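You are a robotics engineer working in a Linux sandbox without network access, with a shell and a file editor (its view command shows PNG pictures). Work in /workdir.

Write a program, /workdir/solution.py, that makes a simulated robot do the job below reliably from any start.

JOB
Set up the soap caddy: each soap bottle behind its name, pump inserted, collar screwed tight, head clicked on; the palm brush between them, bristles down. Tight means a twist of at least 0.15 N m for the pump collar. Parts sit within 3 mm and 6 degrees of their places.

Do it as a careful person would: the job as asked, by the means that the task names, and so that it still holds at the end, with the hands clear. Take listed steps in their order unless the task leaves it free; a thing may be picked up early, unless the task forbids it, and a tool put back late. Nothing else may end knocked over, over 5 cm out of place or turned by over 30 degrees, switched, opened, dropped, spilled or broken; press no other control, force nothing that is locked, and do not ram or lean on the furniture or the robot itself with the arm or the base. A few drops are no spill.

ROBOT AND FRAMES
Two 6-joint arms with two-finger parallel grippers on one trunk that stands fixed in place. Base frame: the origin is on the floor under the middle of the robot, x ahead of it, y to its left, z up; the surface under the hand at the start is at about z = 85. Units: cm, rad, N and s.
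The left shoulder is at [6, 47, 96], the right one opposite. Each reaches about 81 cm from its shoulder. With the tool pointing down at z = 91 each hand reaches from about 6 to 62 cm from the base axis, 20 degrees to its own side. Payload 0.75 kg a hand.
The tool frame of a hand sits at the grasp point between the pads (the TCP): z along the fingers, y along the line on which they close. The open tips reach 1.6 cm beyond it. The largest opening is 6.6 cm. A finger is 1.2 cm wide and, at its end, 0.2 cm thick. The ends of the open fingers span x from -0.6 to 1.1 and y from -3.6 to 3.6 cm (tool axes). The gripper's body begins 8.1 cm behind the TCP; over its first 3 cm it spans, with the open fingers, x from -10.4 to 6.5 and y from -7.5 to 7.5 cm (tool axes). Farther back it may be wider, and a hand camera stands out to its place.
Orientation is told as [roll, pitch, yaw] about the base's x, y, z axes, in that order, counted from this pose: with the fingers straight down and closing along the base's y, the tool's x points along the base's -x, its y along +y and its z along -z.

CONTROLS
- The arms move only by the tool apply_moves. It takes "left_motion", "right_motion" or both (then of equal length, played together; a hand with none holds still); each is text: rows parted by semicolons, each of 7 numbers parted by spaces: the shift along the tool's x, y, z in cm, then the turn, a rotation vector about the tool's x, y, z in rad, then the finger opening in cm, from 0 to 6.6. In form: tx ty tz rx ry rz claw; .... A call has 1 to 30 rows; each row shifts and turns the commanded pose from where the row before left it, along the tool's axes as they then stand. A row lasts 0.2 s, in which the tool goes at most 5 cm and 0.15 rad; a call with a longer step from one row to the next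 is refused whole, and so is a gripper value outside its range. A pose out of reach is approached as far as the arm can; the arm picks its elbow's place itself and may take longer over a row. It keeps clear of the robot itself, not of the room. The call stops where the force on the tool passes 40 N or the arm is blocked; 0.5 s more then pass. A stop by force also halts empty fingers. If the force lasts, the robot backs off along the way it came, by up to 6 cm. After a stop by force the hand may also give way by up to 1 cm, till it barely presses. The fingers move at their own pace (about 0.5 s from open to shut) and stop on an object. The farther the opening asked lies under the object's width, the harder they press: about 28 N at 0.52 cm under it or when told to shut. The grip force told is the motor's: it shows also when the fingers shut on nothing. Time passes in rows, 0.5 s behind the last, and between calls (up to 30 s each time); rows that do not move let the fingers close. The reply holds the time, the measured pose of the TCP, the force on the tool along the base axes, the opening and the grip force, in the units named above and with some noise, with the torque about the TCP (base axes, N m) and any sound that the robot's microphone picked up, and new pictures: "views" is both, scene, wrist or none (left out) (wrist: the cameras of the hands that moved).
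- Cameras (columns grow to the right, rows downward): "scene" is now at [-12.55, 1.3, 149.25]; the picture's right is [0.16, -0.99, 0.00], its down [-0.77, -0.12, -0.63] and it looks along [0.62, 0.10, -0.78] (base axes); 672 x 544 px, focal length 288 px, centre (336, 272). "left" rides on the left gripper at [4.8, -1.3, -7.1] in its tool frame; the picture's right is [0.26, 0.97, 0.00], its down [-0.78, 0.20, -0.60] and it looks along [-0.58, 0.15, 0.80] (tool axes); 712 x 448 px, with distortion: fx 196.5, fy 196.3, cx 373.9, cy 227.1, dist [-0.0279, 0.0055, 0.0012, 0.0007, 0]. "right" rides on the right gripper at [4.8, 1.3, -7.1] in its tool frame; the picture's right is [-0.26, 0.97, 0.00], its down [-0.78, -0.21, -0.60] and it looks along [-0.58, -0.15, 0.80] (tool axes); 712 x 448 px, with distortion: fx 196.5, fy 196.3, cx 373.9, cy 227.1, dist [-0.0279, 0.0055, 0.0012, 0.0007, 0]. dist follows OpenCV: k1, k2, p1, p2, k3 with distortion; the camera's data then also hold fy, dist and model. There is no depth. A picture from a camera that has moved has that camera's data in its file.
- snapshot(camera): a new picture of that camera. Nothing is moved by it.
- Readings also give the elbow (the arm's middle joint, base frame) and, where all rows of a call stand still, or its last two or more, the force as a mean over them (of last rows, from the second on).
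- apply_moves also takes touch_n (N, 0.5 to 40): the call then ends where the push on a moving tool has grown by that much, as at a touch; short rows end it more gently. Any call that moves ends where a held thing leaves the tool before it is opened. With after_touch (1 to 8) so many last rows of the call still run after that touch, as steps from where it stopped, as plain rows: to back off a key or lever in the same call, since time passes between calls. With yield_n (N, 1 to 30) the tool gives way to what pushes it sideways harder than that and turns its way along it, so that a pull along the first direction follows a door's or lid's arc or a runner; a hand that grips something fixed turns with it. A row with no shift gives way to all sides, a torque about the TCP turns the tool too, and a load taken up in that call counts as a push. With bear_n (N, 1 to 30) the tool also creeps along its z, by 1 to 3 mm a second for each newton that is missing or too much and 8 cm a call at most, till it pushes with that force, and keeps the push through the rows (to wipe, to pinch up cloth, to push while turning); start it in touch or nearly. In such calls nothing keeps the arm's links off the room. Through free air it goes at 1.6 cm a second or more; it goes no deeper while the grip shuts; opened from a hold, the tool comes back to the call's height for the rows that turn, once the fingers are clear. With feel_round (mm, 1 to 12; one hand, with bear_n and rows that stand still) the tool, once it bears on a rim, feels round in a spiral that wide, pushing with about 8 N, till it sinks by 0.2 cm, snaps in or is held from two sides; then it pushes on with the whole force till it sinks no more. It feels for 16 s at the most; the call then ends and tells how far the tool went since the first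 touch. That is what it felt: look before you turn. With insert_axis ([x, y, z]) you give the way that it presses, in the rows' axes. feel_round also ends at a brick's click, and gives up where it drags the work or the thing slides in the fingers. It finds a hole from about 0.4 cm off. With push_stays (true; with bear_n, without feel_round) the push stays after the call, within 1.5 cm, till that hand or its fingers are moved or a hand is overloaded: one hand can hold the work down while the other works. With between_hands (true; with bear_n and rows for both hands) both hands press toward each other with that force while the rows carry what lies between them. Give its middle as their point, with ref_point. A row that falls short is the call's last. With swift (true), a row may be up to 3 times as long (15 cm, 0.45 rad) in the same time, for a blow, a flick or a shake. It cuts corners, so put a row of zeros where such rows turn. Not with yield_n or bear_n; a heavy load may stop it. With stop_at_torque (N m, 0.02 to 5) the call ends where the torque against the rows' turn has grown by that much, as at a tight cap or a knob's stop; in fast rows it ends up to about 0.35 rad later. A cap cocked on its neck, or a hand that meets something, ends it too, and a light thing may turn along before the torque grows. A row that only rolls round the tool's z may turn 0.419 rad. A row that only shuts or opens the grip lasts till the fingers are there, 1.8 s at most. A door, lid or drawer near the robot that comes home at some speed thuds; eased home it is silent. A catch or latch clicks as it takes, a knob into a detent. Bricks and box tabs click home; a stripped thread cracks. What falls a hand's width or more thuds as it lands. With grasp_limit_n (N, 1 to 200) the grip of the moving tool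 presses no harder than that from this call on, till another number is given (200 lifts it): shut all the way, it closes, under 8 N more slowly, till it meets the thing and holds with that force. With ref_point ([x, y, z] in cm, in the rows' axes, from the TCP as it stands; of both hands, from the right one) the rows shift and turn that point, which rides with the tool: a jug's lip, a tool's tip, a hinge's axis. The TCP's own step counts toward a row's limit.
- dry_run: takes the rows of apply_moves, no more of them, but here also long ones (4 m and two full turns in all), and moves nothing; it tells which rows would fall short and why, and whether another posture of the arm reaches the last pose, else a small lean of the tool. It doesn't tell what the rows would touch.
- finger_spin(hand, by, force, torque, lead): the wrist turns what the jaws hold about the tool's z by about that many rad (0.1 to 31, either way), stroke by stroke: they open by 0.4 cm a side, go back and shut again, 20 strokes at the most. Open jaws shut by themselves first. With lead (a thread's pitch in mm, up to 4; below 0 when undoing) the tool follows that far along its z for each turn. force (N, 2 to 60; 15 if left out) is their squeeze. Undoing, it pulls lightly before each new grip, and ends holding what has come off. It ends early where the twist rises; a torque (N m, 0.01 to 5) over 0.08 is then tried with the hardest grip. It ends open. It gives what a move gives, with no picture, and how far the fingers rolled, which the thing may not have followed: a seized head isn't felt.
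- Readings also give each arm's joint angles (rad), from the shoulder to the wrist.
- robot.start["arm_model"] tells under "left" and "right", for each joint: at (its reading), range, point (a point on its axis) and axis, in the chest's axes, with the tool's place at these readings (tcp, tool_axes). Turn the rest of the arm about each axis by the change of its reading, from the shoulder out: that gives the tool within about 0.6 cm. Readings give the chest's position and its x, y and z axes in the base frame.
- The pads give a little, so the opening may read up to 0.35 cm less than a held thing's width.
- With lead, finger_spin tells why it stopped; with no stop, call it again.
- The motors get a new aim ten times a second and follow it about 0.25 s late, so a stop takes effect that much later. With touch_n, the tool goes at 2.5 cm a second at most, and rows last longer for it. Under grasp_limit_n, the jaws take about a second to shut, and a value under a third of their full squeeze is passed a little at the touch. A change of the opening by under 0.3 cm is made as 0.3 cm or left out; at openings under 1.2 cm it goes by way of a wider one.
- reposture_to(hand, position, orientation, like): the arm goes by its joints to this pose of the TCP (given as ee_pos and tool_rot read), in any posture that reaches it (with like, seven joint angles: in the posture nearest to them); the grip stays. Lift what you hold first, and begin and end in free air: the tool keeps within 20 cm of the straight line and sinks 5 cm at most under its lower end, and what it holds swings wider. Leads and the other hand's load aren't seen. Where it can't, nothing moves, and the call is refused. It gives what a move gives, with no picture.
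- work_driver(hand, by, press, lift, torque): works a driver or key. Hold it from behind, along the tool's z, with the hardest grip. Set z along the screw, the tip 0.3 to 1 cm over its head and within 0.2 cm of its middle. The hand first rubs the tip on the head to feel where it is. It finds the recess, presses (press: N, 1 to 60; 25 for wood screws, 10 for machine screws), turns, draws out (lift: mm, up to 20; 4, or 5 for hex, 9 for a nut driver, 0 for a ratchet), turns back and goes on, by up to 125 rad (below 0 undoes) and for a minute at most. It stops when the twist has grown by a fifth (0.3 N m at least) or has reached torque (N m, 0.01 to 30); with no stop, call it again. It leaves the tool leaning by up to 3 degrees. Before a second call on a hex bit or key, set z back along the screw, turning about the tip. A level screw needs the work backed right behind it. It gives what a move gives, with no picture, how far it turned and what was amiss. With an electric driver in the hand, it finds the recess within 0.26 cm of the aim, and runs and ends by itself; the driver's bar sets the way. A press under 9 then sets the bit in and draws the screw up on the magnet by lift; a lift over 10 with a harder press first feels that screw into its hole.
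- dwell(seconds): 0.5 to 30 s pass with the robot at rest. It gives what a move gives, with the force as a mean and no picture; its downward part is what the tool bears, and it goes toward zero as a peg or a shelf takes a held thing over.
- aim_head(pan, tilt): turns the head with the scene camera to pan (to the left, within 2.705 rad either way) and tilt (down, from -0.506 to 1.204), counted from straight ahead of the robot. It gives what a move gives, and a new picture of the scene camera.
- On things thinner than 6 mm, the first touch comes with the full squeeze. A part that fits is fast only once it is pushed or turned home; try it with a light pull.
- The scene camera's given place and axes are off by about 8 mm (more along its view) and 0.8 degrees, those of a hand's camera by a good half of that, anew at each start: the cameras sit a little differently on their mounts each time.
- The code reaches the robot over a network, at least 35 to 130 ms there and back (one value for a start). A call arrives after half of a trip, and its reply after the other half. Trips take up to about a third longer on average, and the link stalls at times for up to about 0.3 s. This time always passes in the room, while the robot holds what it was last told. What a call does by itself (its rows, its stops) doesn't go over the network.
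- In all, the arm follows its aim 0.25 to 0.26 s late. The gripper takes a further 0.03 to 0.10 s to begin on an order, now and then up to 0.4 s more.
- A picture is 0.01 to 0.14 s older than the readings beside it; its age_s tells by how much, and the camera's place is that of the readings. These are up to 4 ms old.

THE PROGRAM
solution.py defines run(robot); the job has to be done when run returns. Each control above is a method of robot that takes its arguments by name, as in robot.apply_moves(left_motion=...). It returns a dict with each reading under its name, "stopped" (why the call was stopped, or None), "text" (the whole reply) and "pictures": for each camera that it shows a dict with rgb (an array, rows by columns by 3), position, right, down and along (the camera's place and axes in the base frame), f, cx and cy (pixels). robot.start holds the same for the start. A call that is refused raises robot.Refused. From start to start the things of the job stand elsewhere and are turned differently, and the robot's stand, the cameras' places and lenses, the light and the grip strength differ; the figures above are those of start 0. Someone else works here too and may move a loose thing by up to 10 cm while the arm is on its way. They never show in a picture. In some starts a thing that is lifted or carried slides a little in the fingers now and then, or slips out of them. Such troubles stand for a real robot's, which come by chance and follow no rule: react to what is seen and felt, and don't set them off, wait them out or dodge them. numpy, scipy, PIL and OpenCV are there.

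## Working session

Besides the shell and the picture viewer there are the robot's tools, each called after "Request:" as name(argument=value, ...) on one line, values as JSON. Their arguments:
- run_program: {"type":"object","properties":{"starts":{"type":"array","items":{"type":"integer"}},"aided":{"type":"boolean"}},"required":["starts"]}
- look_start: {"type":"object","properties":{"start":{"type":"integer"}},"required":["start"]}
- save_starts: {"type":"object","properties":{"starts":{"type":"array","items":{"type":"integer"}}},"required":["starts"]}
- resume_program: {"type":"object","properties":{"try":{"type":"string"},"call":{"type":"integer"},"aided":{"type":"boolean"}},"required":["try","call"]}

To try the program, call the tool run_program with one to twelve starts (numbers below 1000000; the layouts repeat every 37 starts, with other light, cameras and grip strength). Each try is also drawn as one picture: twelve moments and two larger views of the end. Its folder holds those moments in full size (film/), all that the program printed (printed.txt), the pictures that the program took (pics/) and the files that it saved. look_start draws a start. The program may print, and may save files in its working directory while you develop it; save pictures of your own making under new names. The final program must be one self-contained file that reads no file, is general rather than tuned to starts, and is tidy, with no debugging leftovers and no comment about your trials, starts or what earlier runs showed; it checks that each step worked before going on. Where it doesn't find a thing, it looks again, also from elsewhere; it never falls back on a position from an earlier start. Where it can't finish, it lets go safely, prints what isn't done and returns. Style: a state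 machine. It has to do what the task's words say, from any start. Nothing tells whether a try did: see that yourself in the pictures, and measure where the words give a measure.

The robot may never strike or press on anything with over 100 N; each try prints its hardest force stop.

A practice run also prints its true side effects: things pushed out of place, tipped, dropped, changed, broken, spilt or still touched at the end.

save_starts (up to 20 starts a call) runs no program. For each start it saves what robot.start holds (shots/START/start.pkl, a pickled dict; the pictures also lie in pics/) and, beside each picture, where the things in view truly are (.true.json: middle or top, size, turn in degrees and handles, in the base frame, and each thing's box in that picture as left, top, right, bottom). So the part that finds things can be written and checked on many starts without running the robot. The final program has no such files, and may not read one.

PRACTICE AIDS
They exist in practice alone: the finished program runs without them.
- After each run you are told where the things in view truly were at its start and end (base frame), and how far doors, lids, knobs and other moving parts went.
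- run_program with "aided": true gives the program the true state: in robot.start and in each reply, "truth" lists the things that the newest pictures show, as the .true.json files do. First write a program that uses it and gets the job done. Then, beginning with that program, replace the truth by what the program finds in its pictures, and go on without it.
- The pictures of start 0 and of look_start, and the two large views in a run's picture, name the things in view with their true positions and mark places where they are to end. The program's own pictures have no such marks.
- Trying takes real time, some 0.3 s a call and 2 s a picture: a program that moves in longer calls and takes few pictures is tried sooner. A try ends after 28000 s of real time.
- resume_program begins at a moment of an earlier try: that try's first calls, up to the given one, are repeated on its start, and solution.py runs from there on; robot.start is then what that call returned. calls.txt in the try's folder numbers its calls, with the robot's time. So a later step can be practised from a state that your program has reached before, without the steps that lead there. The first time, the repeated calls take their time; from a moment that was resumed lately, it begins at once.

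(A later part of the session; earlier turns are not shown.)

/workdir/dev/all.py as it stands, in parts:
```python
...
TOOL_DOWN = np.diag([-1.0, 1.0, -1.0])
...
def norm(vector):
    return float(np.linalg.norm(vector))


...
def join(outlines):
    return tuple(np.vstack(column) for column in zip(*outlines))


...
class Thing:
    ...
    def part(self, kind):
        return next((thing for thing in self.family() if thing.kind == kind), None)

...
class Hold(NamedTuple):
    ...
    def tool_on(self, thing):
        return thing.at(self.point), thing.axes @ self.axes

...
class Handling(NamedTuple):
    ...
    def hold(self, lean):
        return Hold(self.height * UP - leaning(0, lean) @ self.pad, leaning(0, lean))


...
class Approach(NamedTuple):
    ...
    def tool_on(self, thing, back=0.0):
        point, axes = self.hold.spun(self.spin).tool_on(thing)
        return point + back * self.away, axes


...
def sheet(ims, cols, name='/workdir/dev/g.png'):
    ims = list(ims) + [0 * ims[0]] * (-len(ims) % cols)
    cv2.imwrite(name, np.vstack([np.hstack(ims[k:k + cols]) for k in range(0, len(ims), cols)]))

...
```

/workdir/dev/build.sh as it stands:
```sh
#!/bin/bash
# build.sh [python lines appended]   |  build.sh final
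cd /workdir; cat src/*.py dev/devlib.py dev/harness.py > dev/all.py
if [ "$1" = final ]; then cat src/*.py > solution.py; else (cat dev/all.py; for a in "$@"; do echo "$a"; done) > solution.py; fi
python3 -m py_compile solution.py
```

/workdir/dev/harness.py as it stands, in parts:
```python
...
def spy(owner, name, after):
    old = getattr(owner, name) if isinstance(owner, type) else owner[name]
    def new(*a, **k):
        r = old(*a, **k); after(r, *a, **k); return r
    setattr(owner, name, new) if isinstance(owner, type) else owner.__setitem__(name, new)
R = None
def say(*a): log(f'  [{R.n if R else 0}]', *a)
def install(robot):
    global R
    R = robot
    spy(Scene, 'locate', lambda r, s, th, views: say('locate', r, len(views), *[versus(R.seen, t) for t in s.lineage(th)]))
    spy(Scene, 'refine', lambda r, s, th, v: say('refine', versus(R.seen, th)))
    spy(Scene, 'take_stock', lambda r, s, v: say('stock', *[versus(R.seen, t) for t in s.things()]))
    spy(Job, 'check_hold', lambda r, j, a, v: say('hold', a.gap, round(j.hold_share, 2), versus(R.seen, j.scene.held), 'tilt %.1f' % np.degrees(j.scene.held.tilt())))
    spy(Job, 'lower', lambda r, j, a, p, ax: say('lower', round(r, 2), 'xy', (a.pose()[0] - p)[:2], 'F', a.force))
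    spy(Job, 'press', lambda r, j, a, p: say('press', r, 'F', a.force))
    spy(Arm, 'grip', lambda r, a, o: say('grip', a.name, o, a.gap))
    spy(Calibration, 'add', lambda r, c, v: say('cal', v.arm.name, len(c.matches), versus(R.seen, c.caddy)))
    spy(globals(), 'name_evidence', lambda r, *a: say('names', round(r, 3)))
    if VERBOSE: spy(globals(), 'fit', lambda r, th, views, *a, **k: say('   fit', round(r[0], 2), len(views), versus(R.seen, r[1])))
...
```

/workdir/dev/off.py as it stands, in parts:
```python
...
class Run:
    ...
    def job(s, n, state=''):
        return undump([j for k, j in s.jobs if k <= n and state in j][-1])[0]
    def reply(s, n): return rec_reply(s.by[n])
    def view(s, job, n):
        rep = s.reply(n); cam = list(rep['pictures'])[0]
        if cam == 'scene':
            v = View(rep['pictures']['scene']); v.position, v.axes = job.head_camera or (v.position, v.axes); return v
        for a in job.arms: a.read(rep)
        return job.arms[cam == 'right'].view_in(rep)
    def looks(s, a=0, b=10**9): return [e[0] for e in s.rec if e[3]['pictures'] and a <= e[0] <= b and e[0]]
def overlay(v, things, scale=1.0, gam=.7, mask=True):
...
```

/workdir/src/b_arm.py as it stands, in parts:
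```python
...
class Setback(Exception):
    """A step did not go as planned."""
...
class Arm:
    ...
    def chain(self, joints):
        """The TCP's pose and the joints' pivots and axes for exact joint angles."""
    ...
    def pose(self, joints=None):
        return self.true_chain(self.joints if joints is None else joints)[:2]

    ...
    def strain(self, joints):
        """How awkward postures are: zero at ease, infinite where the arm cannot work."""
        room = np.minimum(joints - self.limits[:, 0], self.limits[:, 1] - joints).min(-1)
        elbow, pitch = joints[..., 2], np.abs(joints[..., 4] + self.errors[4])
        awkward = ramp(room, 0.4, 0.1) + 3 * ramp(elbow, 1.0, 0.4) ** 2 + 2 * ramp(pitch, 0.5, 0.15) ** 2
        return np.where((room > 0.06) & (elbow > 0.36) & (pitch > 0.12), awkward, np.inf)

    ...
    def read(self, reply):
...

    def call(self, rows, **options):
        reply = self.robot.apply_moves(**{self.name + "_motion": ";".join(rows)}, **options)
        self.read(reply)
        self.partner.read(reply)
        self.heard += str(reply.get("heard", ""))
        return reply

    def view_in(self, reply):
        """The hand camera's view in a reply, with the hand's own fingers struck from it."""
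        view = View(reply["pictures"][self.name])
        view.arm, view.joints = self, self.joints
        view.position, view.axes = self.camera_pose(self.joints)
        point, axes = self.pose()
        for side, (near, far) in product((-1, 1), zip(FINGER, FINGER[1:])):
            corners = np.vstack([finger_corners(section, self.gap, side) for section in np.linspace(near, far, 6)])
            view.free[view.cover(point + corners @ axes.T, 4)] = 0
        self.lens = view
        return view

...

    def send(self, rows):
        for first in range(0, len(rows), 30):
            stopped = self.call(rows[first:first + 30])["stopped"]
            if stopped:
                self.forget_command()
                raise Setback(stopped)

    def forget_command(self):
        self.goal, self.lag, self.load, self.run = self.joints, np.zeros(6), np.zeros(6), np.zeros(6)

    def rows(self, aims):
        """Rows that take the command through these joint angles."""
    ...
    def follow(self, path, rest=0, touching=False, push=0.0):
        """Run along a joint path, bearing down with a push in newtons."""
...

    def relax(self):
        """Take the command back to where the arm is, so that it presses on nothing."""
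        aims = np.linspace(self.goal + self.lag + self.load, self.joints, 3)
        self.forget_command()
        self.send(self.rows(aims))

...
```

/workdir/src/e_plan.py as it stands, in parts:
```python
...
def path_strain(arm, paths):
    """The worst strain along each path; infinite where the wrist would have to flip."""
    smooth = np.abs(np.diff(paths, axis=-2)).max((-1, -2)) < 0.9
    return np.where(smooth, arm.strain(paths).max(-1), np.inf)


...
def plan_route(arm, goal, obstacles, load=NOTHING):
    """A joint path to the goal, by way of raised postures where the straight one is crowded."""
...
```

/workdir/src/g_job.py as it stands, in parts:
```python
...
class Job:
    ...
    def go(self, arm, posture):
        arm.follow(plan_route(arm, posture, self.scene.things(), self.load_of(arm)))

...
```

```bash
cd /workdir && python3 - <<'EOF'
p='/workdir/src/b_arm.py'; s=open(p).read()
s=s.replace('''        elbow, pitch = joints[..., 2], np.abs(joints[..., 4] + self.errors[4])
''','''        elbow, pitch = joints[..., 2], np.abs(joints[..., 4] + self.errors[4] / 2) - abs(self.errors[4] / 2)
''')
old=s[s.index("    def call(self, rows"):s.index("    def view_in")]
s=s.replace(old,'''    def note(self, reply):
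        """Take in the reply to a motion; it is a setback if that was cut short."""
        self.read(reply)
        self.partner.read(reply)
        self.heard += str(reply.get("heard", ""))
        if reply["stopped"] or "out of reach" in reply["text"]:
            self.forget_command()
            raise Setback(reply["stopped"] or f"the {self.name} hand fell short")
        return reply

    def call(self, rows, **options):
        return self.note(self.robot.apply_moves(**{self.name + "_motion": ";".join(rows)}, **options))

''')
old=s[s.index("    def send(self, rows"):s.index("    def forget_command")]
s=s.replace(old,'''    def send(self, rows):
        for first in range(0, len(rows), 30):
            self.call(rows[first:first + 30])

''')
s=s.replace('''    def relax(self):
''','''    def reposture(self, joints):
        point, axes = self.chain(joints)[:2]
        self.note(self.robot.reposture_to(hand=self.name, position=point.tolist(), like=np.insert(joints, 2, 0.0).tolist(),
                                          orientation=Rotation.from_matrix(axes @ TOOL_DOWN).as_euler("xyz").tolist()))
        self.forget_command()
        self.goal = joints

    def travel(self, path):
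        """Run along a long joint path. Rows cannot lead through a straight wrist, so that part goes by joints."""
        bent = np.flatnonzero(np.r_[np.abs(path[:-1, 4]) > 0.2, True])
        for stretch in np.split(bent, np.flatnonzero(np.diff(bent) > 1) + 1):
            if stretch[0] > 0:
                self.reposture(path[stretch[0]])
            self.follow(path[stretch])
        if norm(self.pose()[0] - self.pose(path[-1])[0]) > 2.5:
            raise Setback(f"the {self.name} hand has not arrived")

    def relax(self):
''')
open(p,'w').write(s)
p='/workdir/src/e_plan.py'; s=open(p).read()
s=s.replace('''    smooth = np.abs(np.diff(paths, axis=-2)).max((-1, -2)) < 0.9
''','''    smooth = (np.abs(np.diff(paths, axis=-2)).max((-1, -2)) < 0.9) & (np.ptp(np.sign(paths[..., 4]), axis=-1) == 0)
''')
open(p,'w').write(s)
p='/workdir/src/g_job.py'; s=open(p).read()
s=s.replace("arm.follow(plan_route(","arm.travel(plan_route(")
open(p,'w').write(s)
p='/workdir/dev/harness.py'; s=open(p).read()
s=s.replace("    spy(Arm, 'grip',","    spy(Arm, 'reposture', lambda r, a, q: say('reposture', a.name, q, a.joints - q, R.last['clock']))\n    spy(Arm, 'grip',")
open(p,'w').write(s)
EOF
cat > dev/res.sh <<'EOF'
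#!/bin/bash
# res.sh run call STATE [python lines]
cd /workdir; d=$(ls -d runs/$(printf %03d $1)_*); f=$(ls $d/job_$2.$3.pkl) || exit 1; echo /workdir/$f > dev/resume.txt; shift 3
bash dev/build.sh "RESUMING = True" "$@"; echo $d
EOF
cd dev; python3 - <<'EOF'
from off import *
r = Run(20)
for e in r.rec[1:]:
    if 'out of reach' in e[3]['text']: print(e[0], [l for l in e[3]['text'].split('\n') if 'out of' in l or 'right_joint' in l], r.by[e[0]-1][3]['right_joint angles'])
EOF
cd ..; python3 - <<'EOF'
p='/workdir/dev/harness.py'; s=open(p).read()
s=s.replace("    spy(Arm, 'grip',","    spy(Arm, 'follow', lambda r, a, path, rest=0, touching=False, push=0: push and say('follow', a.name, a.pose()[0].round(2), 'yaw %.0f' % np.degrees(np.arctan2(*a.pose()[1][1::-1, 1])), a.gap, 'F', a.force, 'T', a.torque, a.partner.torque, a.heard))\n    spy(Arm, 'grip',")
open(p,'w').write(s)
EOF
bash dev/res.sh 20 153 BRACE "STOP = lambda job, st: sum(job.setbacks.values()) >= 1"
```

```text
88 ['right_joint angles: [0.894, -0.019, 0.0, 1.932, 0.293, -0.016, -0.309]', "right hand out of reach, approached as far as the arm can: row 6 (row 6: the arm can't take that pose from this posture; short by 0.9 cm and 0.035 rad)"] [0.77, -0.033, 0.0, 2.19, 0.283, -0.438, -0.312]
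runs/020_start1Traceback (most recent call last):
  File "<stdin>", line 4, in <module>
KeyError: 'right_joint angles'
```

Request:
resume_program(try="runs/020_start1", call=153, aided=true)

```text
start 1: the program ran to its end; ended at 925 s after 411 calls; force stops 0; side effects: none; picture: runs/021_start1/film.png
truly, at the start (base frame, cm): soap caddy middle [43.2, 7.5, 86.5], turned -87.0 degrees; dish soap bottle middle [32.6, 29.3, 90.8], turned -65.0 degrees; pump insert middle [43.7, -14.6, 91.9], turned -74.0 degrees; hand soap bottle middle [42.7, 28.0, 90.8], turned 165.0 degrees; pump insert middle [45.2, -20.0, 91.9], turned -74.0 degrees; palm brush middle [31.7, -11.2, 88.7], turned -87.0 degrees; pump collar middle [34.9, 12.5, 85.9], turned 97.0 degrees; pump head middle [31.8, 7.5, 86.1], turned -93.0 degrees; pump collar middle [32.7, 17.9, 85.9], turned -94.0 degrees; pump head middle [31.8, 1.6, 86.1], turned -60.0 degrees; pump stand middle [44.4, -17.3, 89.7], turned -74.0 degrees; scrubbing brush middle [60.7, 28.1, 89.2], turned -20.0 degrees
truly, at the end (base frame, cm): soap caddy middle [42.9, 7.3, 86.5], turned -90.0 degrees; dish soap bottle middle [43.0, 14.8, 91.6], turned -78.0 degrees; hand soap bottle middle [42.9, -0.1, 91.6], turned 133.0 degrees; pump insert middle [42.8, -0.1, 94.9], turned -63.0 degrees; palm brush middle [31.7, -11.2, 88.7], turned -87.0 degrees; pump collar middle [42.9, -0.1, 97.1], turned 59.0 degrees; pump head middle [41.8, 14.7, 100.9], turned -81.0 degrees; pump collar middle [43.0, 14.8, 97.1], turned -96.0 degrees; pump head middle [32.8, 0.2, 85.9], turned 8.0 degrees; pump stand middle [44.5, -17.5, 89.7], turned -74.0 degrees; dish cloth middle [66.2, 1.8, 85.3], its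 own corners [[52.5, 14.0, 85.5], [53.8, -10.9, 85.3], [78.8, -10.0, 85.5], [77.7, 15.0, 85.4]], 100% lying open; scrubbing brush middle [60.7, 28.1, 89.2], turned -20.0 degrees; right store cupboard door middle [28.9, -13.4, 46.0], turned to 0.0 degrees (shut 0.0, open 108.0); rice cooker heat dial middle [73.3, -16.0, 90.2], turned to 210.0 degrees (shut 210.0, open 0.0)
truly, parts that move: rice cooker heat dial turns from 210 (shut) to 0 (open) degrees: 210 at the start, 210 to 210 on the way, 210 at the end; left store cupboard door turns from 0 (shut) to 108 (open) degrees: 0 at the start, 0 to 0 on the way, 0 at the end; right store cupboard door turns from 0 (shut) to 108 (open) degrees: 0 at the start, 0 to 0 on the way, 0 at the end
Setback in PICK: the fingers did not close on the head
```

```bash
cd /workdir && grep -v '   fit' runs/021_start1/log.txt | grep -v stock | awk '!/follow/ || ++n%4==0' | cut -c1-170
```

```text
[153] BRACE tighten the collar of the dish bottle t=260.1 cpu=0
  [155] reposture right [ 1.06   0.535  1.544  0.646 -0.261 -0.589] [-0.002  0.006  0.019  0.007  0.015  0.001] 265.1
  [157] locate True 1 caddy:2.1,5.5,-0.4 y1 dish bottle:-0.5,4.8,1.1
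  [161] grip right 0 4.91
  [163] refine dish bottle:-1.1,4.1,0.1
  [163] refine insert:-1.8,3.3,-0.9
[163] SCREW tighten the collar of the dish bottle t=277.0 cpu=0
  [165] grip left 0 3.32
  [169] follow left [42.82 15.45 98.34] yaw -43 3.32 F [-4.73  1.63  3.87] T [-0.19 -0.1   0.04] [ 0.26  0.1  -0.03] 
  [172] grip left 5.0 5.02
  [176] grip left 0 3.32
  [179] follow left [42.88 15.64 98.12] yaw -28 3.32 F [-3.78 -0.11  4.02] T [-0.1  -0.24  0.07] [ 0.21  0.16 -0.02] 
  [183] grip left 5.0 5.02
  [185] grip left 0 3.32
  [187] follow left [42.86 15.7  97.98] yaw -12 3.32 F [-2.54  0.15  3.42] T [-0.12 -0.1   0.09] [0.17 0.07 0.  ] 
  [192] grip left 5.0 5.02
  [195] grip left 0 3.29
  [196] follow left [42.66 15.59 98.22] yaw 4 3.29 F [-1.89  0.37  5.47] T [0.03 0.09 0.06] [ 0.02 -0.07  0.  ] 
  [200] follow left [43.05 15.4  98.04] yaw -51 3.29 F [-5.26  2.15  4.21] T [-0.01  0.02  0.05] [0.04 0.11 0.  ] 
  [202] grip left 5.0 5.0
  [204] grip left 0 3.29
  [208] follow left [43.16 15.56 97.91] yaw -43 3.29 F [-4.05  1.99  3.71] T [ 0.02 -0.02  0.06] [-0.01  0.12  0.02] 
  [211] grip left 5.0 5.0
  [216] grip left 0 3.29
  [219] follow left [42.87 15.48 97.96] yaw -28 3.29 F [-3.56 -1.17  2.89] T [-0.11 -0.06  0.11] [-0.05  0.06 -0.01] 
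  [223] grip left 5.0 5.0
  [225] grip left 0 3.32
  [227] follow left [42.93 15.72 97.97] yaw -12 3.32 F [-2.16  0.38  4.65] T [-0.13  0.01  0.08] [ 0.06 -0.07 -0.06] 
  [232] grip left 5.0 5.02
  [235] grip left 0 3.32
  [236] follow left [42.72 15.62 98.16] yaw 4 3.32 F [-2.43  0.72  1.95] T [-0.04 -0.06  0.08] [ 0.    0.05 -0.09] 
  [240] follow left [43.16 15.47 98.01] yaw -50 3.32 F [-3.79  1.02  2.1 ] T [0.14 0.17 0.08] [-0.16 -0.15 -0.06] 
  [242] grip left 5.0 5.02
  [244] grip left 0 3.32
  [248] follow left [43.18 15.45 98.17] yaw -43 3.32 F [-3.2   0.53  5.43] T [-0.04  0.06  0.11] [-0.08  0.06  0.02] 
  [251] grip left 5.0 5.02
  [254] grip left 0 3.32
  [257] follow left [43.09 15.66 97.96] yaw -28 3.32 F [-1.99 -0.18  4.69] T [0.03 0.02 0.07] [-0.15  0.07 -0.03] 
  [261] grip left 5.0 5.02
  [264] grip left 0 3.35
  [266] follow left [42.95 15.62 98.22] yaw -11 3.35 F [-2.18 -0.11  4.  ] T [-0.06  0.14  0.35] [-0.04 -0.15 -0.3 ] 
  [268] grip left 5.0 5.05
  [272] grip right 6.6 6.59
[273] SURVEY tighten the collar of the dish bottle t=470.9 cpu=1
  [275] reposture right [ 0.846  0.297  1.577  0.461  0.207 -0.451] [ 0.002  0.033  0.001 -0.011  0.001  0.011] 473.4
[277] CHOOSE tighten the collar of the dish bottle t=None cpu=1
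[277] PLAN seat the hand bottle t=None cpu=1
[277] PICK seat the hand bottle t=None cpu=1
  [279] locate True 1 hand bottle:-3.2,4.7,0.6
  [281] locate True 2 hand bottle:-3.1,4.8,0.7
  [284] locate True 3 hand bottle:-3.1,4.6,0.7
  [286] grip left 0 5.05
[288] CARRY seat the hand bottle t=491.9 cpu=2
  [290] hold 5.05 0.71 hand bottle:-0.3,4.7,9.3 t18 tilt 17.8
  [290] locate True 1 caddy:-0.2,4.8,-0.0 y1
[290] SEAT seat the hand bottle t=497.1 cpu=2
  [292] hold 5.05 0.71 hand bottle:0.3,4.8,0.8 tilt 0.4
  [292] refine caddy:-0.3,4.6,0.0 y1
  [299] lower 0.07 xy [ 0.108 -0.21 ] F [-1.1  3.8 12. ]
[299] LET_GO seat the hand bottle t=509.2 cpu=2
  [301] grip left 6.6 6.59
[304] SURVEY seat the hand bottle t=514.9 cpu=2
[306] CHOOSE seat the hand bottle t=None cpu=3
[306] PLAN seat the insert of the hand bottle t=None cpu=3
[306] PICK seat the insert of the hand bottle t=None cpu=3
  [308] locate True 1 stand:2.1,4.5,1.8 y0 insert:2.7,4.4,1.7
  [310] locate True 2 stand:1.7,4.7,1.7 y1 insert:2.7,4.6,1.3
  [313] locate True 3 stand:1.9,4.5,1.8 y1 insert:2.8,4.5,1.3
  [315] grip right 0 0.95
[317] CARRY seat the insert of the hand bottle t=534.5 cpu=4
  [319] hold 0.95 0.51 insert:-0.5,5.9,0.7 tilt 0.5
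  [319] locate True 1 caddy:-0.7,5.2,0.2 y1 hand bottle:-0.0,5.4,0.3
  [321] hold 0.95 0.51 insert:-1.6,5.0,-0.3 tilt 0.4
  [321] locate True 2 caddy:-0.7,5.1,0.4 y1 hand bottle:-0.3,4.8,1.1
[321] SEAT seat the insert of the hand bottle t=538.9 cpu=4
  [323] hold 0.95 0.51 insert:-1.3,4.9,0.1 tilt 0.1
  [323] refine hand bottle:0.1,4.6,1.1
  [340] lower -0.05 xy [0.344 0.017] F [0.8 1.4 9.4]
[340] LET_GO seat the insert of the hand bottle t=563.5 cpu=4
  [342] grip right 3.2 3.24
[345] SURVEY seat the insert of the hand bottle t=569.1 cpu=4
[347] CHOOSE seat the insert of the hand bottle t=None cpu=4
[347] PLAN seat the collar of the hand bottle t=None cpu=5
[347] PICK seat the collar of the hand bottle t=None cpu=6
  [349] locate True 1 collar:-3.9,1.6,-0.0
  [351] locate True 2 collar:-1.4,3.1,-1.1
  [354] locate True 3 collar:-1.3,3.1,-1.1
  [357] grip right 0 3.32
[359] CARRY seat the collar of the hand bottle t=591.2 cpu=6
  [361] hold 3.32 0.98 collar:-1.0,5.1,1.2 tilt 0.8
  [361] locate True 1 caddy:-0.9,4.7,0.7 y1 hand bottle:-0.0,5.8,1.7 insert:0.2,5.8,1.5
  [363] hold 3.32 0.98 collar:-1.4,5.0,0.1 tilt 0.6
  [363] locate True 2 caddy:-0.8,3.5,1.3 y1 hand bottle:-0.2,5.1,2.5 insert:-0.2,5.5,0.8
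[363] SEAT seat the collar of the hand bottle t=597.2 cpu=6
  [365] hold 3.32 0.98 collar:-0.6,4.7,1.0 tilt 0.6
  [365] refine insert:0.1,5.6,0.8
  [376] lower 0.02 xy [0.286 0.106] F [-0.8  0.7  8.3]
[376] LET_GO seat the collar of the hand bottle t=612.6 cpu=7
  [378] grip right 5.0 5.02
[381] SURVEY seat the collar of the hand bottle t=618.2 cpu=7
[383] CHOOSE seat the collar of the hand bottle t=None cpu=7
[383] BRACE tighten the collar of the hand bottle t=None cpu=8
  [385] locate True 1 caddy:0.3,4.7,-0.5 y1 hand bottle:1.0,4.4,1.4
  [387] grip left 0 4.83
  [389] refine hand bottle:2.0,4.4,1.4
  [389] refine insert:0.7,3.8,-0.3
[389] SCREW tighten the collar of the hand bottle t=638.4 cpu=8
  [392] grip right 0 3.32
  [397] grip right 5.0 5.02
  [399] grip right 0 3.32
  [400] follow right [44.08 -0.49 98.13] yaw -164 3.32 F [3.26 0.56 3.55] T [-0.09  0.07  0.05] [-0.03  0.03 -0.07] 
  [404] grip right 5.0 5.02
  [406] grip right 0 3.32
  [408] follow right [43.83 -0.45 98.13] yaw -179 3.32 F [3.16 0.82 2.34] T [-0.05  0.14  0.07] [-0.05 -0.02 -0.03] 
  [411] grip right 5.0 5.02
  [413] grip right 0 3.32
  [416] follow right [43.69 -0.38 98.14] yaw 167 3.29 F [2.79 1.53 1.7 ] T [-0.02  0.01  0.07] [-0.02  0.08 -0.01] 
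  [418] grip right 5.0 5.0
  [420] grip right 0 3.29
  [425] grip right 5.0 5.0
  [427] grip right 0 3.29
  [428] follow right [43.95 -0.33 97.99] yaw -163 3.29 F [3.49 2.82 1.97] T [-0.02  0.04  0.05] [-0.02  0.03 -0.03] 
  [432] grip right 5.0 5.0
  [434] grip right 0 3.32
  [436] follow right [43.83 -0.39 98.29] yaw -178 3.32 F [3.73 3.08 3.16] T [-0.1   0.06  0.05] [ 0.1  -0.07  0.01] 
  [439] grip right 5.0 5.02
  [441] grip right 0 3.32
  [444] follow right [43.72 -0.36 98.23] yaw 167 3.32 F [3.5  2.03 1.89] T [-0.04 -0.04  0.08] [ 0.06 -0.02  0.01] 
  [446] grip right 5.0 5.02
  [448] grip right 0 3.29
  [453] grip right 5.0 5.0
  [457] grip right 0 3.29
  [458] follow right [43.92 -0.25 98.09] yaw -163 3.29 F [4.1  2.53 3.56] T [0.03 0.1  0.1 ] [-0.01 -0.01 -0.04] 
  [462] grip right 5.0 5.0
  [465] grip right 0 3.32
  [467] follow right [43.88 -0.38 98.15] yaw -178 3.32 F [3.39 2.49 1.87] T [ 0.13 -0.03  0.09] [-0.06 -0.02 -0.04] 
  [470] grip right 5.0 5.02
  [472] grip right 0 3.32
  [475] follow right [43.73 -0.35 98.19] yaw 166 3.32 F [3.24 2.43 1.58] T [-0.08 -0.02  0.05] [0.1  0.05 0.  ] 
  [477] grip right 5.0 5.02
  [479] grip right 0 3.32
  [484] grip right 5.0 5.02
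  [487] grip right 0 3.35
  [488] follow right [44.07 -0.32 98.25] yaw -164 3.35 F [3.23 1.84 3.74] T [-0.16  0.09  0.08] [ 0.13  0.01 -0.03] 
  [492] grip right 5.0 5.05
  [494] grip right 0 3.32
  [496] follow right [43.8  -0.36 98.11] yaw -179 3.32 F [4.27 4.03 0.99] T [ 0.12 -0.15  0.07] [ 0.    0.   -0.09] 
  [499] grip right 5.0 5.02
  [501] grip right 0 3.32
  [504] follow right [43.66 -0.34 98.19] yaw 167 3.32 F [4.08 3.62 2.08] T [-0.06 -0.03  0.11] [ 0.06  0.01 -0.05] 
  [506] grip right 5.0 5.02
  [508] grip right 0 3.32
  [512] grip right 5.0 5.02
  [516] grip left 6.6 6.59
[517] SURVEY tighten the collar of the hand bottle t=859.7 cpu=8
[519] CHOOSE tighten the collar of the hand bottle t=None cpu=9
[519] PLAN seat the head of the dish bottle t=None cpu=9
[519] PICK seat the head of the dish bottle t=None cpu=9
  [521] locate True 1 head:-0.4,3.2,-0.1 y1
  [523] locate True 2 head:-0.3,3.2,-0.3 y1
  [526] locate True 3 head:-0.4,3.1,-0.1 y0
  [528] grip left 0 2.3
[530] CARRY seat the head of the dish bottle t=880.6 cpu=9
  [532] hold 2.3 0.6 head:-1.6,5.3,5.4 y3 t17 tilt 17.3
  [532] locate True 1 caddy:-0.2,5.3,-0.2 y0 dish bottle:-1.6,4.0,1.4 insert:-2.1,4.1,0.3
  [534] hold 2.3 0.6 head:-1.2,5.0,0.7 y1 tilt 0.4
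  [534] locate True 2 caddy:-0.3,5.3,-0.3 y0 dish bottle:-1.3,4.4,1.9 insert:-2.2,4.0,0.3
[534] SEAT seat the head of the dish bottle t=886.5 cpu=10
  [536] hold 2.3 0.6 head:-2.4,5.3,1.2 y1 tilt 0.6
  [536] refine insert:-2.0,3.9,0.3
  [543] lower 0.52 xy [ 0.25  -0.253] F [-0.2  1.2 14.1]
  [545] follow left [ 42.6   15.55 101.97] yaw 62 2.3 F [ 2.79 -2.03 12.95] T [ 0.01 -0.01  0.06] [-0.01  0.02  0.03] snap
  [545] press True F [ 2.79 -2.03 12.95]
[545] LET_GO seat the head of the dish bottle t=900.0 cpu=10
  [547] grip left 4.2 4.19
[550] SURVEY seat the head of the dish bottle t=905.6 cpu=10
[552] CHOOSE seat the head of the dish bottle t=None cpu=10
[552] PLAN seat the head of the hand bottle t=None cpu=10
[552] PICK seat the head of the hand bottle t=None cpu=11
  [554] locate True 1 head:-0.0,3.6,0.1 y9
  [556] locate True 2 head:-0.1,3.2,-0.1 y0
  [559] locate True 3 head:0.1,3.2,-0.3 y0
  [564] grip left 0 0.0
  SETBACK the fingers did not close on the head ['pick:1635']
[564] RECOVER seat the head of the hand bottle t=924.9 cpu=11
end [564] t=924.9 cpu=11
```

View /workdir/runs/021_start1/film.png

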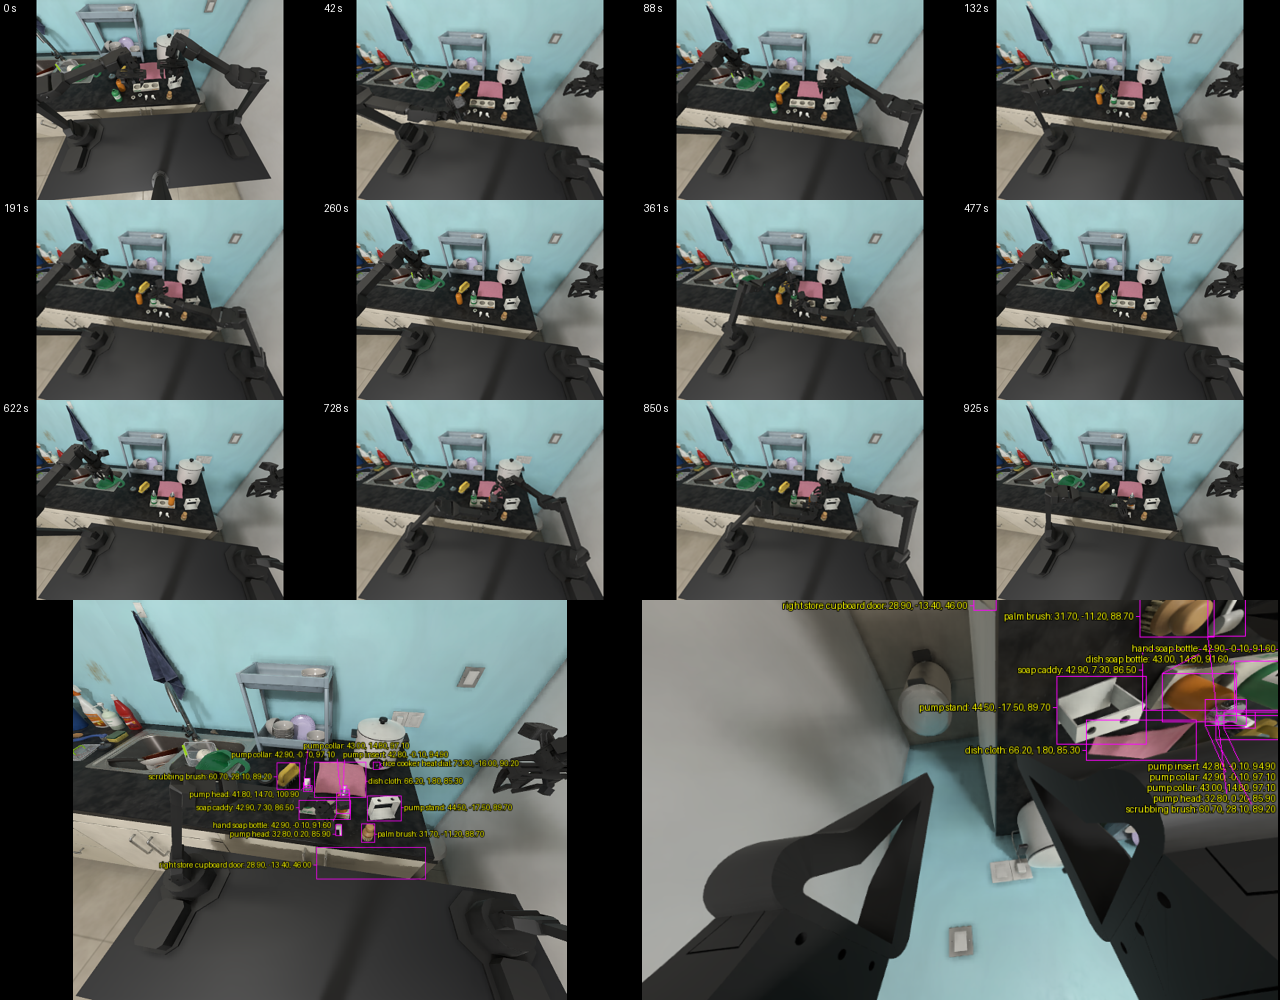

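```bash
cd /workdir && cat >> dev/off.py <<'EOF'
def trace(r, j, name, a, b, ref=np.zeros(3)):
    arm = j.arms[name == 'right']
    for n in range(a, b + 1):
        if n not in r.by or name + '_ee_pos' not in r.by[n][3]: continue
        e = r.by[n]; arm.read(e[3]); p, ax = arm.pose()
        print(n, (p - ref).round(2), 'gap', arm.gap, 'F', arm.force.round(1), 'T', arm.torque, 'q', arm.joints.round(2), 'rows', len(e[2].get(name + '_motion', '').split(';')) * (name + '_motion' in e[2]), e[3].get('heard', ''), list(e[3]['pictures']))
EOF
cat > dev/u5.py <<'EOF'
from off import *
r = Run(21); j = r.job(552, 'PICK'); w = j.way
print(w.cost, np.degrees([np.arccos(-w.hold.axes[2,2]), w.spin]), w.away, j.part.foot, np.degrees(np.arctan2(j.part.axes[1,0], j.part.axes[0,0])))
j2 = r.job(564); p, ax = w.tool_on(j2.part); print(p, ax)
trace(r, j, 'left', 553, 564, p)
sheet([overlay(r.view(j, n), [j2.part], .8) for n in r.looks(553,564)], 2)
EOF
cd dev; python3 u5.py
```

```text
0.8193233827871473 [25.783 80.   ] [-0.217  0.377  0.9  ] [32.986  2.581 85.   ] -140.0
[32.837  2.555 87.133] [[-0.313  0.938  0.151]
 [ 0.844  0.347 -0.408]
 [-0.435  0.    -0.9  ]]
553 [3.39 0.87 3.57] gap 4.19 F [0. 0. 1.] T [0.   0.05 0.  ] q [ 0.96  0.62  1.16  0.04  1.28 -0.11] rows 18  []
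554 [3.38 0.89 3.49] gap 4.19 F [ 0.4 -0.5  1.1] T [ 0.02  0.04 -0.02] q [ 0.96  0.62  1.16  0.04  1.28 -0.11] rows 1  ['left']
555 [-2.24 -2.09  4.65] gap 4.19 F [ 2.6 -2.9 -1. ] T [ 0.03 -0.01 -0.06] q [1.09 0.37 1.61 0.01 0.71 0.05] rows 4  []
556 [-2.27 -2.06  4.62] gap 4.19 F [ 2.  -3.3 -0.6] T [ 0.03 -0.01 -0.05] q [1.09 0.37 1.61 0.01 0.7  0.05] rows 1  ['left']
557 [-1.67  3.1   7.2 ] gap 4.19 F [ 2.8 -3.  -0.5] T [ 0.   -0.02  0.03] q [ 0.97  0.22  1.75  0.2   0.74 -0.33] rows 3  []
558 [-0.78  1.07  2.6 ] gap 4.19 F [-1.3  3.1  0.9] T [ 0.04  0.   -0.03] q [ 0.98  0.35  1.71  0.21  0.65 -0.35] rows 4  []
559 [-0.75  1.03  2.64] gap 4.19 F [-1.5  2.3 -0.1] T [ 0.03  0.02 -0.02] q [ 0.98  0.35  1.71  0.21  0.64 -0.35] rows 1  ['left']
560 [-0.03 -0.13  0.44] gap 4.19 F [-2.4  4.1  5.3] T [ 0.03  0.06 -0.04] q [ 0.98  0.42  1.69  0.24  0.59 -0.38] rows 4  []
561 [ 0.11 -0.28  0.45] gap 4.21 F [-2.2  1.  10.4] T [-0.13  0.25 -0.07] q [ 0.98  0.42  1.69  0.23  0.58 -0.37] rows 2  []
562 [-0.06  0.06 -0.4 ] gap 4.16 F [-2.5  0.9  8.7] T [ 0.03 -0.16  0.06] q [ 0.98  0.44  1.69  0.22  0.59 -0.37] rows 2  []
563 [-0.09  0.08 -0.36] gap 4.19 F [ 1.5 -3.5  0.2] T [-0.04 -0.07 -0.01] q [ 0.98  0.44  1.69  0.22  0.59 -0.37] rows 2  []
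564 [ 0.18  0.33 -0.39] gap 0.0 F [ 2.1 -2.5 -0. ] T [-0.04 -0.05  0.01] q [ 0.97  0.44  1.69  0.22  0.59 -0.37] rows 3  []
```

View /workdir/dev/g.png

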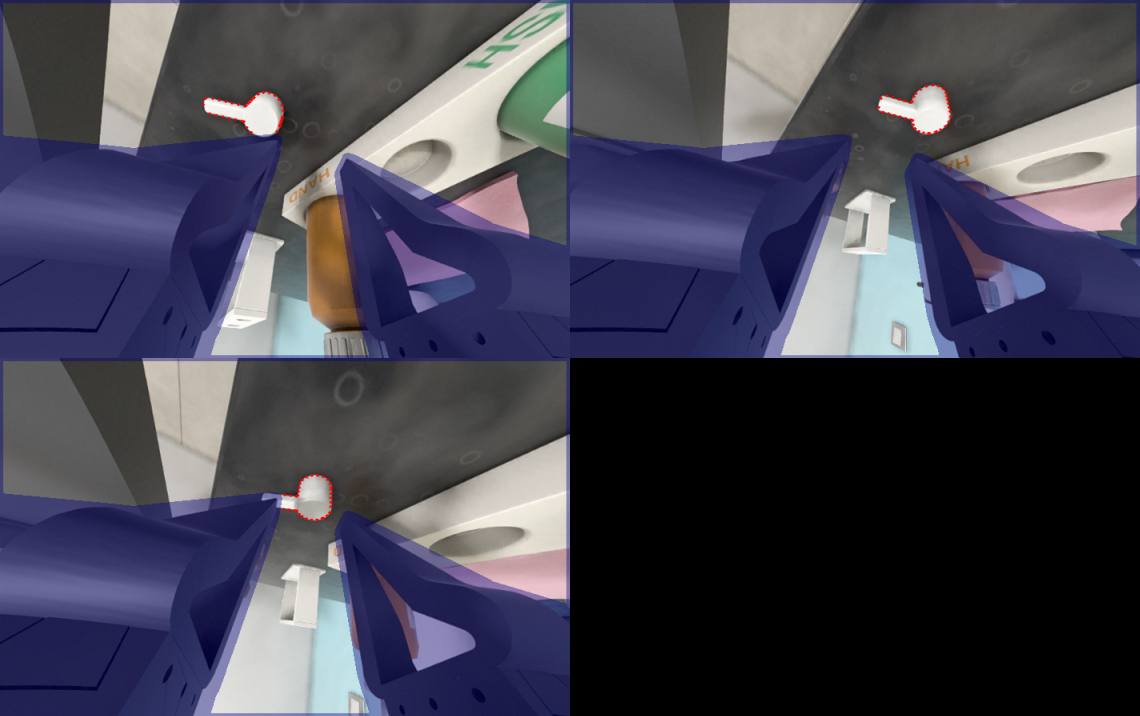

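```bash
cd /workdir; for r in 013 014 015 016; do echo == $r; tail -n 14 runs/${r}_start1/solution.py | cut -c1-220; tail -n 14 runs/${r}_start1/log.txt | cut -c1-190; done; ls -l --time-style=full-iso runs/021_start1/{solution.py,log.txt,job_153*}
```

```text
== 013
    rep = robot.snapshot(camera='scene')
    c = np.array(things(rep, 'collar')[0]['centre']); p = np.r_[c[:2], 87.1]
    ax = leaning(-1.1, 0); L.opening = 5.
    go(L, p + [0, 0, 4], ax); L.follow(L.line(p, ax), rest=1); L.settle(p, ax, .15, 3); state(L, 'at')
    L.grip(0); state(L, 'shut'); p0 = L.pose()[0]
    L.follow(L.line(np.r_[p[:2], 105], ax, step=2), rest=1); state(L, 'lifted'); L.look(); rep = truth(robot, 'collar')
    b = np.array(things(rep, 'insert')[0]['centre']); t = np.r_[b[:2], p0[2] + 16.6]
    ax = leaning(-0.7, 0, -1.5)
    L.follow(L.sweep(L.posture(t + [0, 0, 1.5], ax))); L.follow(L.line(t, ax), rest=1); L.settle(t, ax, .12, 4); state(L, 'over'); L.look(); truth(robot, 'collar', 'dish soap')
    for k in range(7):
        L.follow(L.line(np.r_[t[:2], L.pose()[0][2] - 1.0], ax, step=.3), rest=2); state(L, 'down')
    L.look(); truth(robot, 'collar', 'dish soap', 'insert')
    for k in range(8):
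        L.send(['0 0 0 0 0 0.2 0'] * 2 + ['0 0 0 0 0 0 0'] * 2); state(L, 'turn'); log(L.joints[5].round(2)); truth(robot, 'collar', 'dish soap')
-0.87
    pump collar [42.7, 14.7, 97.6] yaw -121.0 tilt 2 [96.6, 98.6] 
    pump collar [34.9, 12.5, 85.9] yaw 97.0 tilt 0 [85.0, 86.8] 
    dish soap bottle [42.7, 14.8, 91.6] yaw -74.0 tilt 1 [85.8, 97.5] 
[38] turn       l [42.73 14.73 98.63] gap 3.32 gf 32.7 F [-3.66  4.39 19.54] T [0.01, 0.19, 0.07]  
-1.26
    pump collar [42.7, 14.7, 97.6] yaw -144.0 tilt 1 [96.6, 98.5] 
    pump collar [34.9, 12.5, 85.9] yaw 97.0 tilt 0 [85.0, 86.8] 
    dish soap bottle [42.7, 14.8, 91.6] yaw -74.0 tilt 1 [85.8, 97.5] 
[40] turn       l [42.71 14.84 98.58] gap 3.32 gf 32.6 F [-1.98  3.38 20.28] T [0.11, 0.23, 0.06]  
-1.67
    pump collar [42.7, 14.8, 97.5] yaw -167.0 tilt 1 [96.6, 98.5] 
    pump collar [34.9, 12.5, 85.9] yaw 97.0 tilt 0 [85.0, 86.8] 
    dish soap bottle [42.7, 14.9, 91.6] yaw -75.0 tilt 1 [85.8, 97.4] 
== 014
    robot = Rec(robot)
    (L, R), caddy = load_state(robot, '/workdir/runs/009_start1/state.pkl')
    t = np.array([42.7, 14.9, 98.6])
    def turns(n, d=.2):
        for k in range(n):
            L.send([f'0 0 0 0 0 {d} 0'] * 2 + ['0 0 0 0 0 0 0'] * 2); state(L, 'turn'); brief(robot, t, 'collar', 'dish soap')
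    L.send(['0 0 -1.0 0 0 0 0'] * 2); state(L, 'ease')
    L.send(['0 0 0 0 0 0 4.4'] * 2 + ['0 0 0 0 0 -.4 4.4'] * 11); state(L, 'back'); brief(robot, t, 'collar', 'dish soap')
    L.grip(0); state(L, 'shut')
    L.send(['0 0 0.02 0 0 0.3 0'] * 10); state(L, 'turn'); brief(robot, t, 'collar', 'dish soap')
    turns(5)
    L.send(['0 0 0 0 0 0 4.4'] * 2 + ['0 0 0 0 0 -.4 4.4'] * 12); state(L, 'back'); brief(robot, t, 'collar', 'dish soap')
    L.grip(0); state(L, 'shut')
    turns(8)
[22] turn       l [42.57 14.85 97.95] gap 3.29 gf 33.5 F [-0.47  0.96  1.8 ] T [0.1, -0.11, 0.03]  
       | collar [42.7, 15.1, 97.5] y-137 t1 [96.5, 98.4] | dish soap [42.6, 15.1, 91.7] y104 t1 [85.8, 97.5]
[24] turn       l [42.61 14.81 97.96] gap 3.29 gf 32.8 F [0.71 0.1  2.51] T [0.02, -0.1, 0.04]  
       | collar [42.9, 15.0, 97.5] y-160 t2 [96.5, 98.4] | dish soap [42.7, 15.0, 91.7] y95 t2 [85.8, 97.5]
[26] turn       l [42.54 14.89 97.97] gap 3.29 gf 32.6 F [-1.61  2.08  0.54] T [-0.03, -0.07, -0.01]  
       | collar [42.8, 14.9, 97.5] y177 t2 [96.5, 98.5] | dish soap [42.6, 15.0, 91.7] y86 t2 [85.8, 97.6]
[28] turn       l [42.58 14.84 97.99] gap 3.29 gf 33.7 F [-1.31  2.43  1.23] T [0.07, -0.11, -0.01]  
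       | collar [42.9, 14.8, 97.5] y154 t3 [96.5, 98.5] | dish soap [42.6, 14.8, 91.7] y63 t3 [85.8, 97.6]
[30] turn       l [42.62 14.86 97.99] gap 3.29 gf 33.1 F [-0.62  1.89  0.25] T [0.04, -0.07, 0.06]  
       | collar [42.9, 14.7, 97.5] y131 t3 [96.5, 98.5] | dish soap [42.6, 14.8, 91.7] y51 t3 [85.8, 97.7]
[32] turn       l [42.65 14.85 97.96] gap 3.29 gf 32.9 F [0.71 1.26 0.66] T [0.14, -0.11, 0.04]  
       | collar [42.9, 14.6, 97.5] y108 t3 [96.5, 98.5] | dish soap [42.6, 14.8, 91.7] y37 t3 [85.8, 97.7]
[34] turn       l [42.69 14.85 97.96] gap 3.29 gf 32.9 F [ 1.76 -0.05  0.82] T [0.0, -0.26, 0.04]  
       | collar [42.8, 14.5, 97.5] y85 t3 [96.5, 98.5] | dish soap [42.6, 14.8, 91.7] y17 t3 [85.7, 97.7]
== 015
    log('     ', out); return rep
def run(robot):
    robot = Rec(robot)
    (L, R), caddy = load_state(robot, '/workdir/runs/009_start1/state.pkl')
    t = np.array([42.7, 14.9, 98.6])
    def turns(n, d=.2):
        for k in range(n):
            L.send([f'0 0 0 0 0 {d} 0'] * 2 + ['0 0 0 0 0 0 0'] * 2); state(L, 'turn'); brief(robot, t, 'collar', 'dish soap')
    for k in range(2):
        L.send(['0 0 -1.0 0 0 0 0'] * 2)
        L.send(['0 0 0 0 0 0 4.4'] * 2 + ['0 0 0 0 0 -.4 4.4'] * (11 if k == 0 else 10))
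        L.grip(0); L.send(['0 0 .5 0 0 0 0'] * 5 + ['0 0 0 0 0 0 0'] * 2); state(L, 'press')
        if k == 0: L.send(['0 0 0 0 0 0.3 0'] * 8); state(L, 'turn'); brief(robot, t, 'collar', 'dish soap')
        turns(4 if k == 0 else 11)
[27] turn       l [42.69 14.73 97.41] gap 3.27 gf 32.9 F [-2.45  3.19 18.83] T [0.11, 0.07, 0.05]  
       | collar [42.8, 14.7, 97.3] y-155 t2 [96.3, 98.2] | dish soap [42.7, 14.8, 91.6] y-79 t2 [85.7, 97.5]
[29] turn       l [42.72 14.73 97.41] gap 3.27 gf 33.2 F [-1.88  2.59 19.35] T [0.04, 0.04, 0.02]  
       | collar [42.8, 14.6, 97.3] y-178 t2 [96.3, 98.2] | dish soap [42.7, 14.8, 91.6] y-80 t2 [85.8, 97.5]
[31] turn       l [42.71 14.73 97.38] gap 3.27 gf 32.6 F [-2.38  3.18 17.49] T [-0.03, 0.09, 0.06]  
       | collar [42.8, 14.6, 97.3] y159 t2 [96.3, 98.2] | dish soap [42.7, 14.8, 91.6] y-80 t2 [85.8, 97.5]
[33] turn       l [42.71 14.75 97.36] gap 3.27 gf 32.8 F [-0.64  2.67 18.6 ] T [0.1, 0.2, 0.05]  
       | collar [42.7, 14.6, 97.2] y136 t2 [96.3, 98.2] | dish soap [42.7, 14.8, 91.6] y-80 t2 [85.8, 97.5]
[35] turn       l [42.71 14.76 97.33] gap 3.27 gf 33.4 F [-1.8   3.2  19.32] T [0.0, 0.17, 0.07]  
       | collar [42.7, 14.6, 97.2] y113 t2 [96.3, 98.2] | dish soap [42.7, 14.8, 91.6] y-80 t2 [85.8, 97.5]
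[37] turn       l [42.68 14.84 97.3 ] gap 3.27 gf 32.7 F [-1.78  3.89 18.66] T [0.03, 0.28, 0.08]  
       | collar [42.7, 14.7, 97.2] y90 t1 [96.3, 98.2] | dish soap [42.7, 14.8, 91.6] y-91 t1 [85.8, 97.5]
[39] turn       l [42.75 14.93 97.22] gap 3.27 gf 32.5 F [-2.28  4.18 18.55] T [0.18, 0.26, 0.11]  
       | collar [42.7, 14.8, 97.2] y68 t1 [96.2, 98.1] | dish soap [42.7, 14.9, 91.6] y-96 t1 [85.8, 97.4]
== 016
    robot = Rec(robot)
    (L, R), caddy = load_state(robot, '/workdir/runs/009_start1/state.pkl')
    t = np.array([42.7, 14.9, 98.6])
    def turns(n, d=.2):
        for k in range(n):
            L.send([f'0 0 0 0 0 {d} 0'] * 2 + ['0 0 0 0 0 0 0'] * 2); state(L, 'turn'); brief(robot, t, 'collar', 'dish soap')
    L.send(['0 0 -1.0 0 0 0 0'] * 2)
    L.send(['0 0 0 0 0 0 4.4'] * 2 + ['0 0 -.15 0 0 -.4 4.4'] * 11)
    L.grip(0); state(L, 'shut'); L.send(['0 0 .5 0 0 0 0'] * 5 + ['0 0 0 0 0 0 0'] * 2); state(L, 'press')
    turns(9)
    log(robot.last['text'][-300:])
    L.send(['0 0 .4 0 0 0 0'] * 3 + ['0 0 0 0 0 0 0'] * 2); state(L, 'press')
    turns(3)
    L.look()
[17] turn       l [42.69 14.72 98.5 ] gap 3.32 gf 32.7 F [-2.95  3.07 18.51] T [0.05, 0.04, 0.15]  
       | collar [42.8, 14.5, 97.2] y-87 t3 [96.2, 98.2] | dish soap [42.8, 14.8, 91.7] y-167 t3 [85.8, 97.6]
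[19] turn       l [42.67 14.67 98.51] gap 3.32 gf 31.7 F [-1.48  1.49 19.11] T [0.04, 0.23, 0.1]  
       | collar [42.8, 14.4, 97.2] y-109 t3 [96.2, 98.2] | dish soap [42.7, 14.7, 91.7] y171 t3 [85.7, 97.7]
[21] turn       l [42.63 14.65 98.5 ] gap 3.32 gf 32.2 F [-1.82  2.1  18.06] T [-0.05, 0.26, 0.17]  
       | collar [42.7, 14.4, 97.2] y-132 t3 [96.2, 98.2] | dish soap [42.7, 14.7, 91.7] y148 t3 [85.7, 97.7]
taken
[23] press      l [42.75 14.6  98.39] gap 3.32 gf 32.5 F [-1.69  2.69 27.44] T [0.02, 0.29, 0.15]  
[24] turn       l [42.77 14.71 98.3 ] gap 3.32 gf 33.0 F [-3.58  4.61 23.45] T [0.07, 0.34, 0.2]  
       | collar [42.7, 14.5, 97.2] y-154 t3 [96.2, 98.2] | dish soap [42.7, 14.7, 91.7] y126 t3 [85.7, 97.7]
[26] turn       l [42.85 14.99 98.09] gap 3.29 gf 31.7 F [-4.56  7.15 22.8 ] T [0.21, 0.24, 0.19]  
       | collar [42.7, 14.8, 97.1] y-175 t1 [96.2, 98.0] | dish soap [42.7, 14.9, 91.6] y105 t1 [85.8, 97.4]
[28] turn       l [42.92 15.   98.05] gap 3.29 gf 32.1 F [-2.34  4.56 25.88] T [0.33, 0.22, 0.2]  
       | collar [42.8, 14.9, 97.1] y162 t0 [96.2, 98.0] | dish soap [42.7, 14.9, 91.6] y82 t0 [85.8, 97.4]
-rw-r--r-- 1 agent agent 1980067 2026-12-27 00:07:55.507326590 +0000 runs/021_start1/job_153.BRACE.pkl
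-rw-r--r-- 1 agent agent   23474 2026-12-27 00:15:58.139344229 +0000 runs/021_start1/log.txt
-rw-r--r-- 1 agent agent  101471 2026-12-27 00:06:35.282965079 +0000 runs/021_start1/solution.py
```

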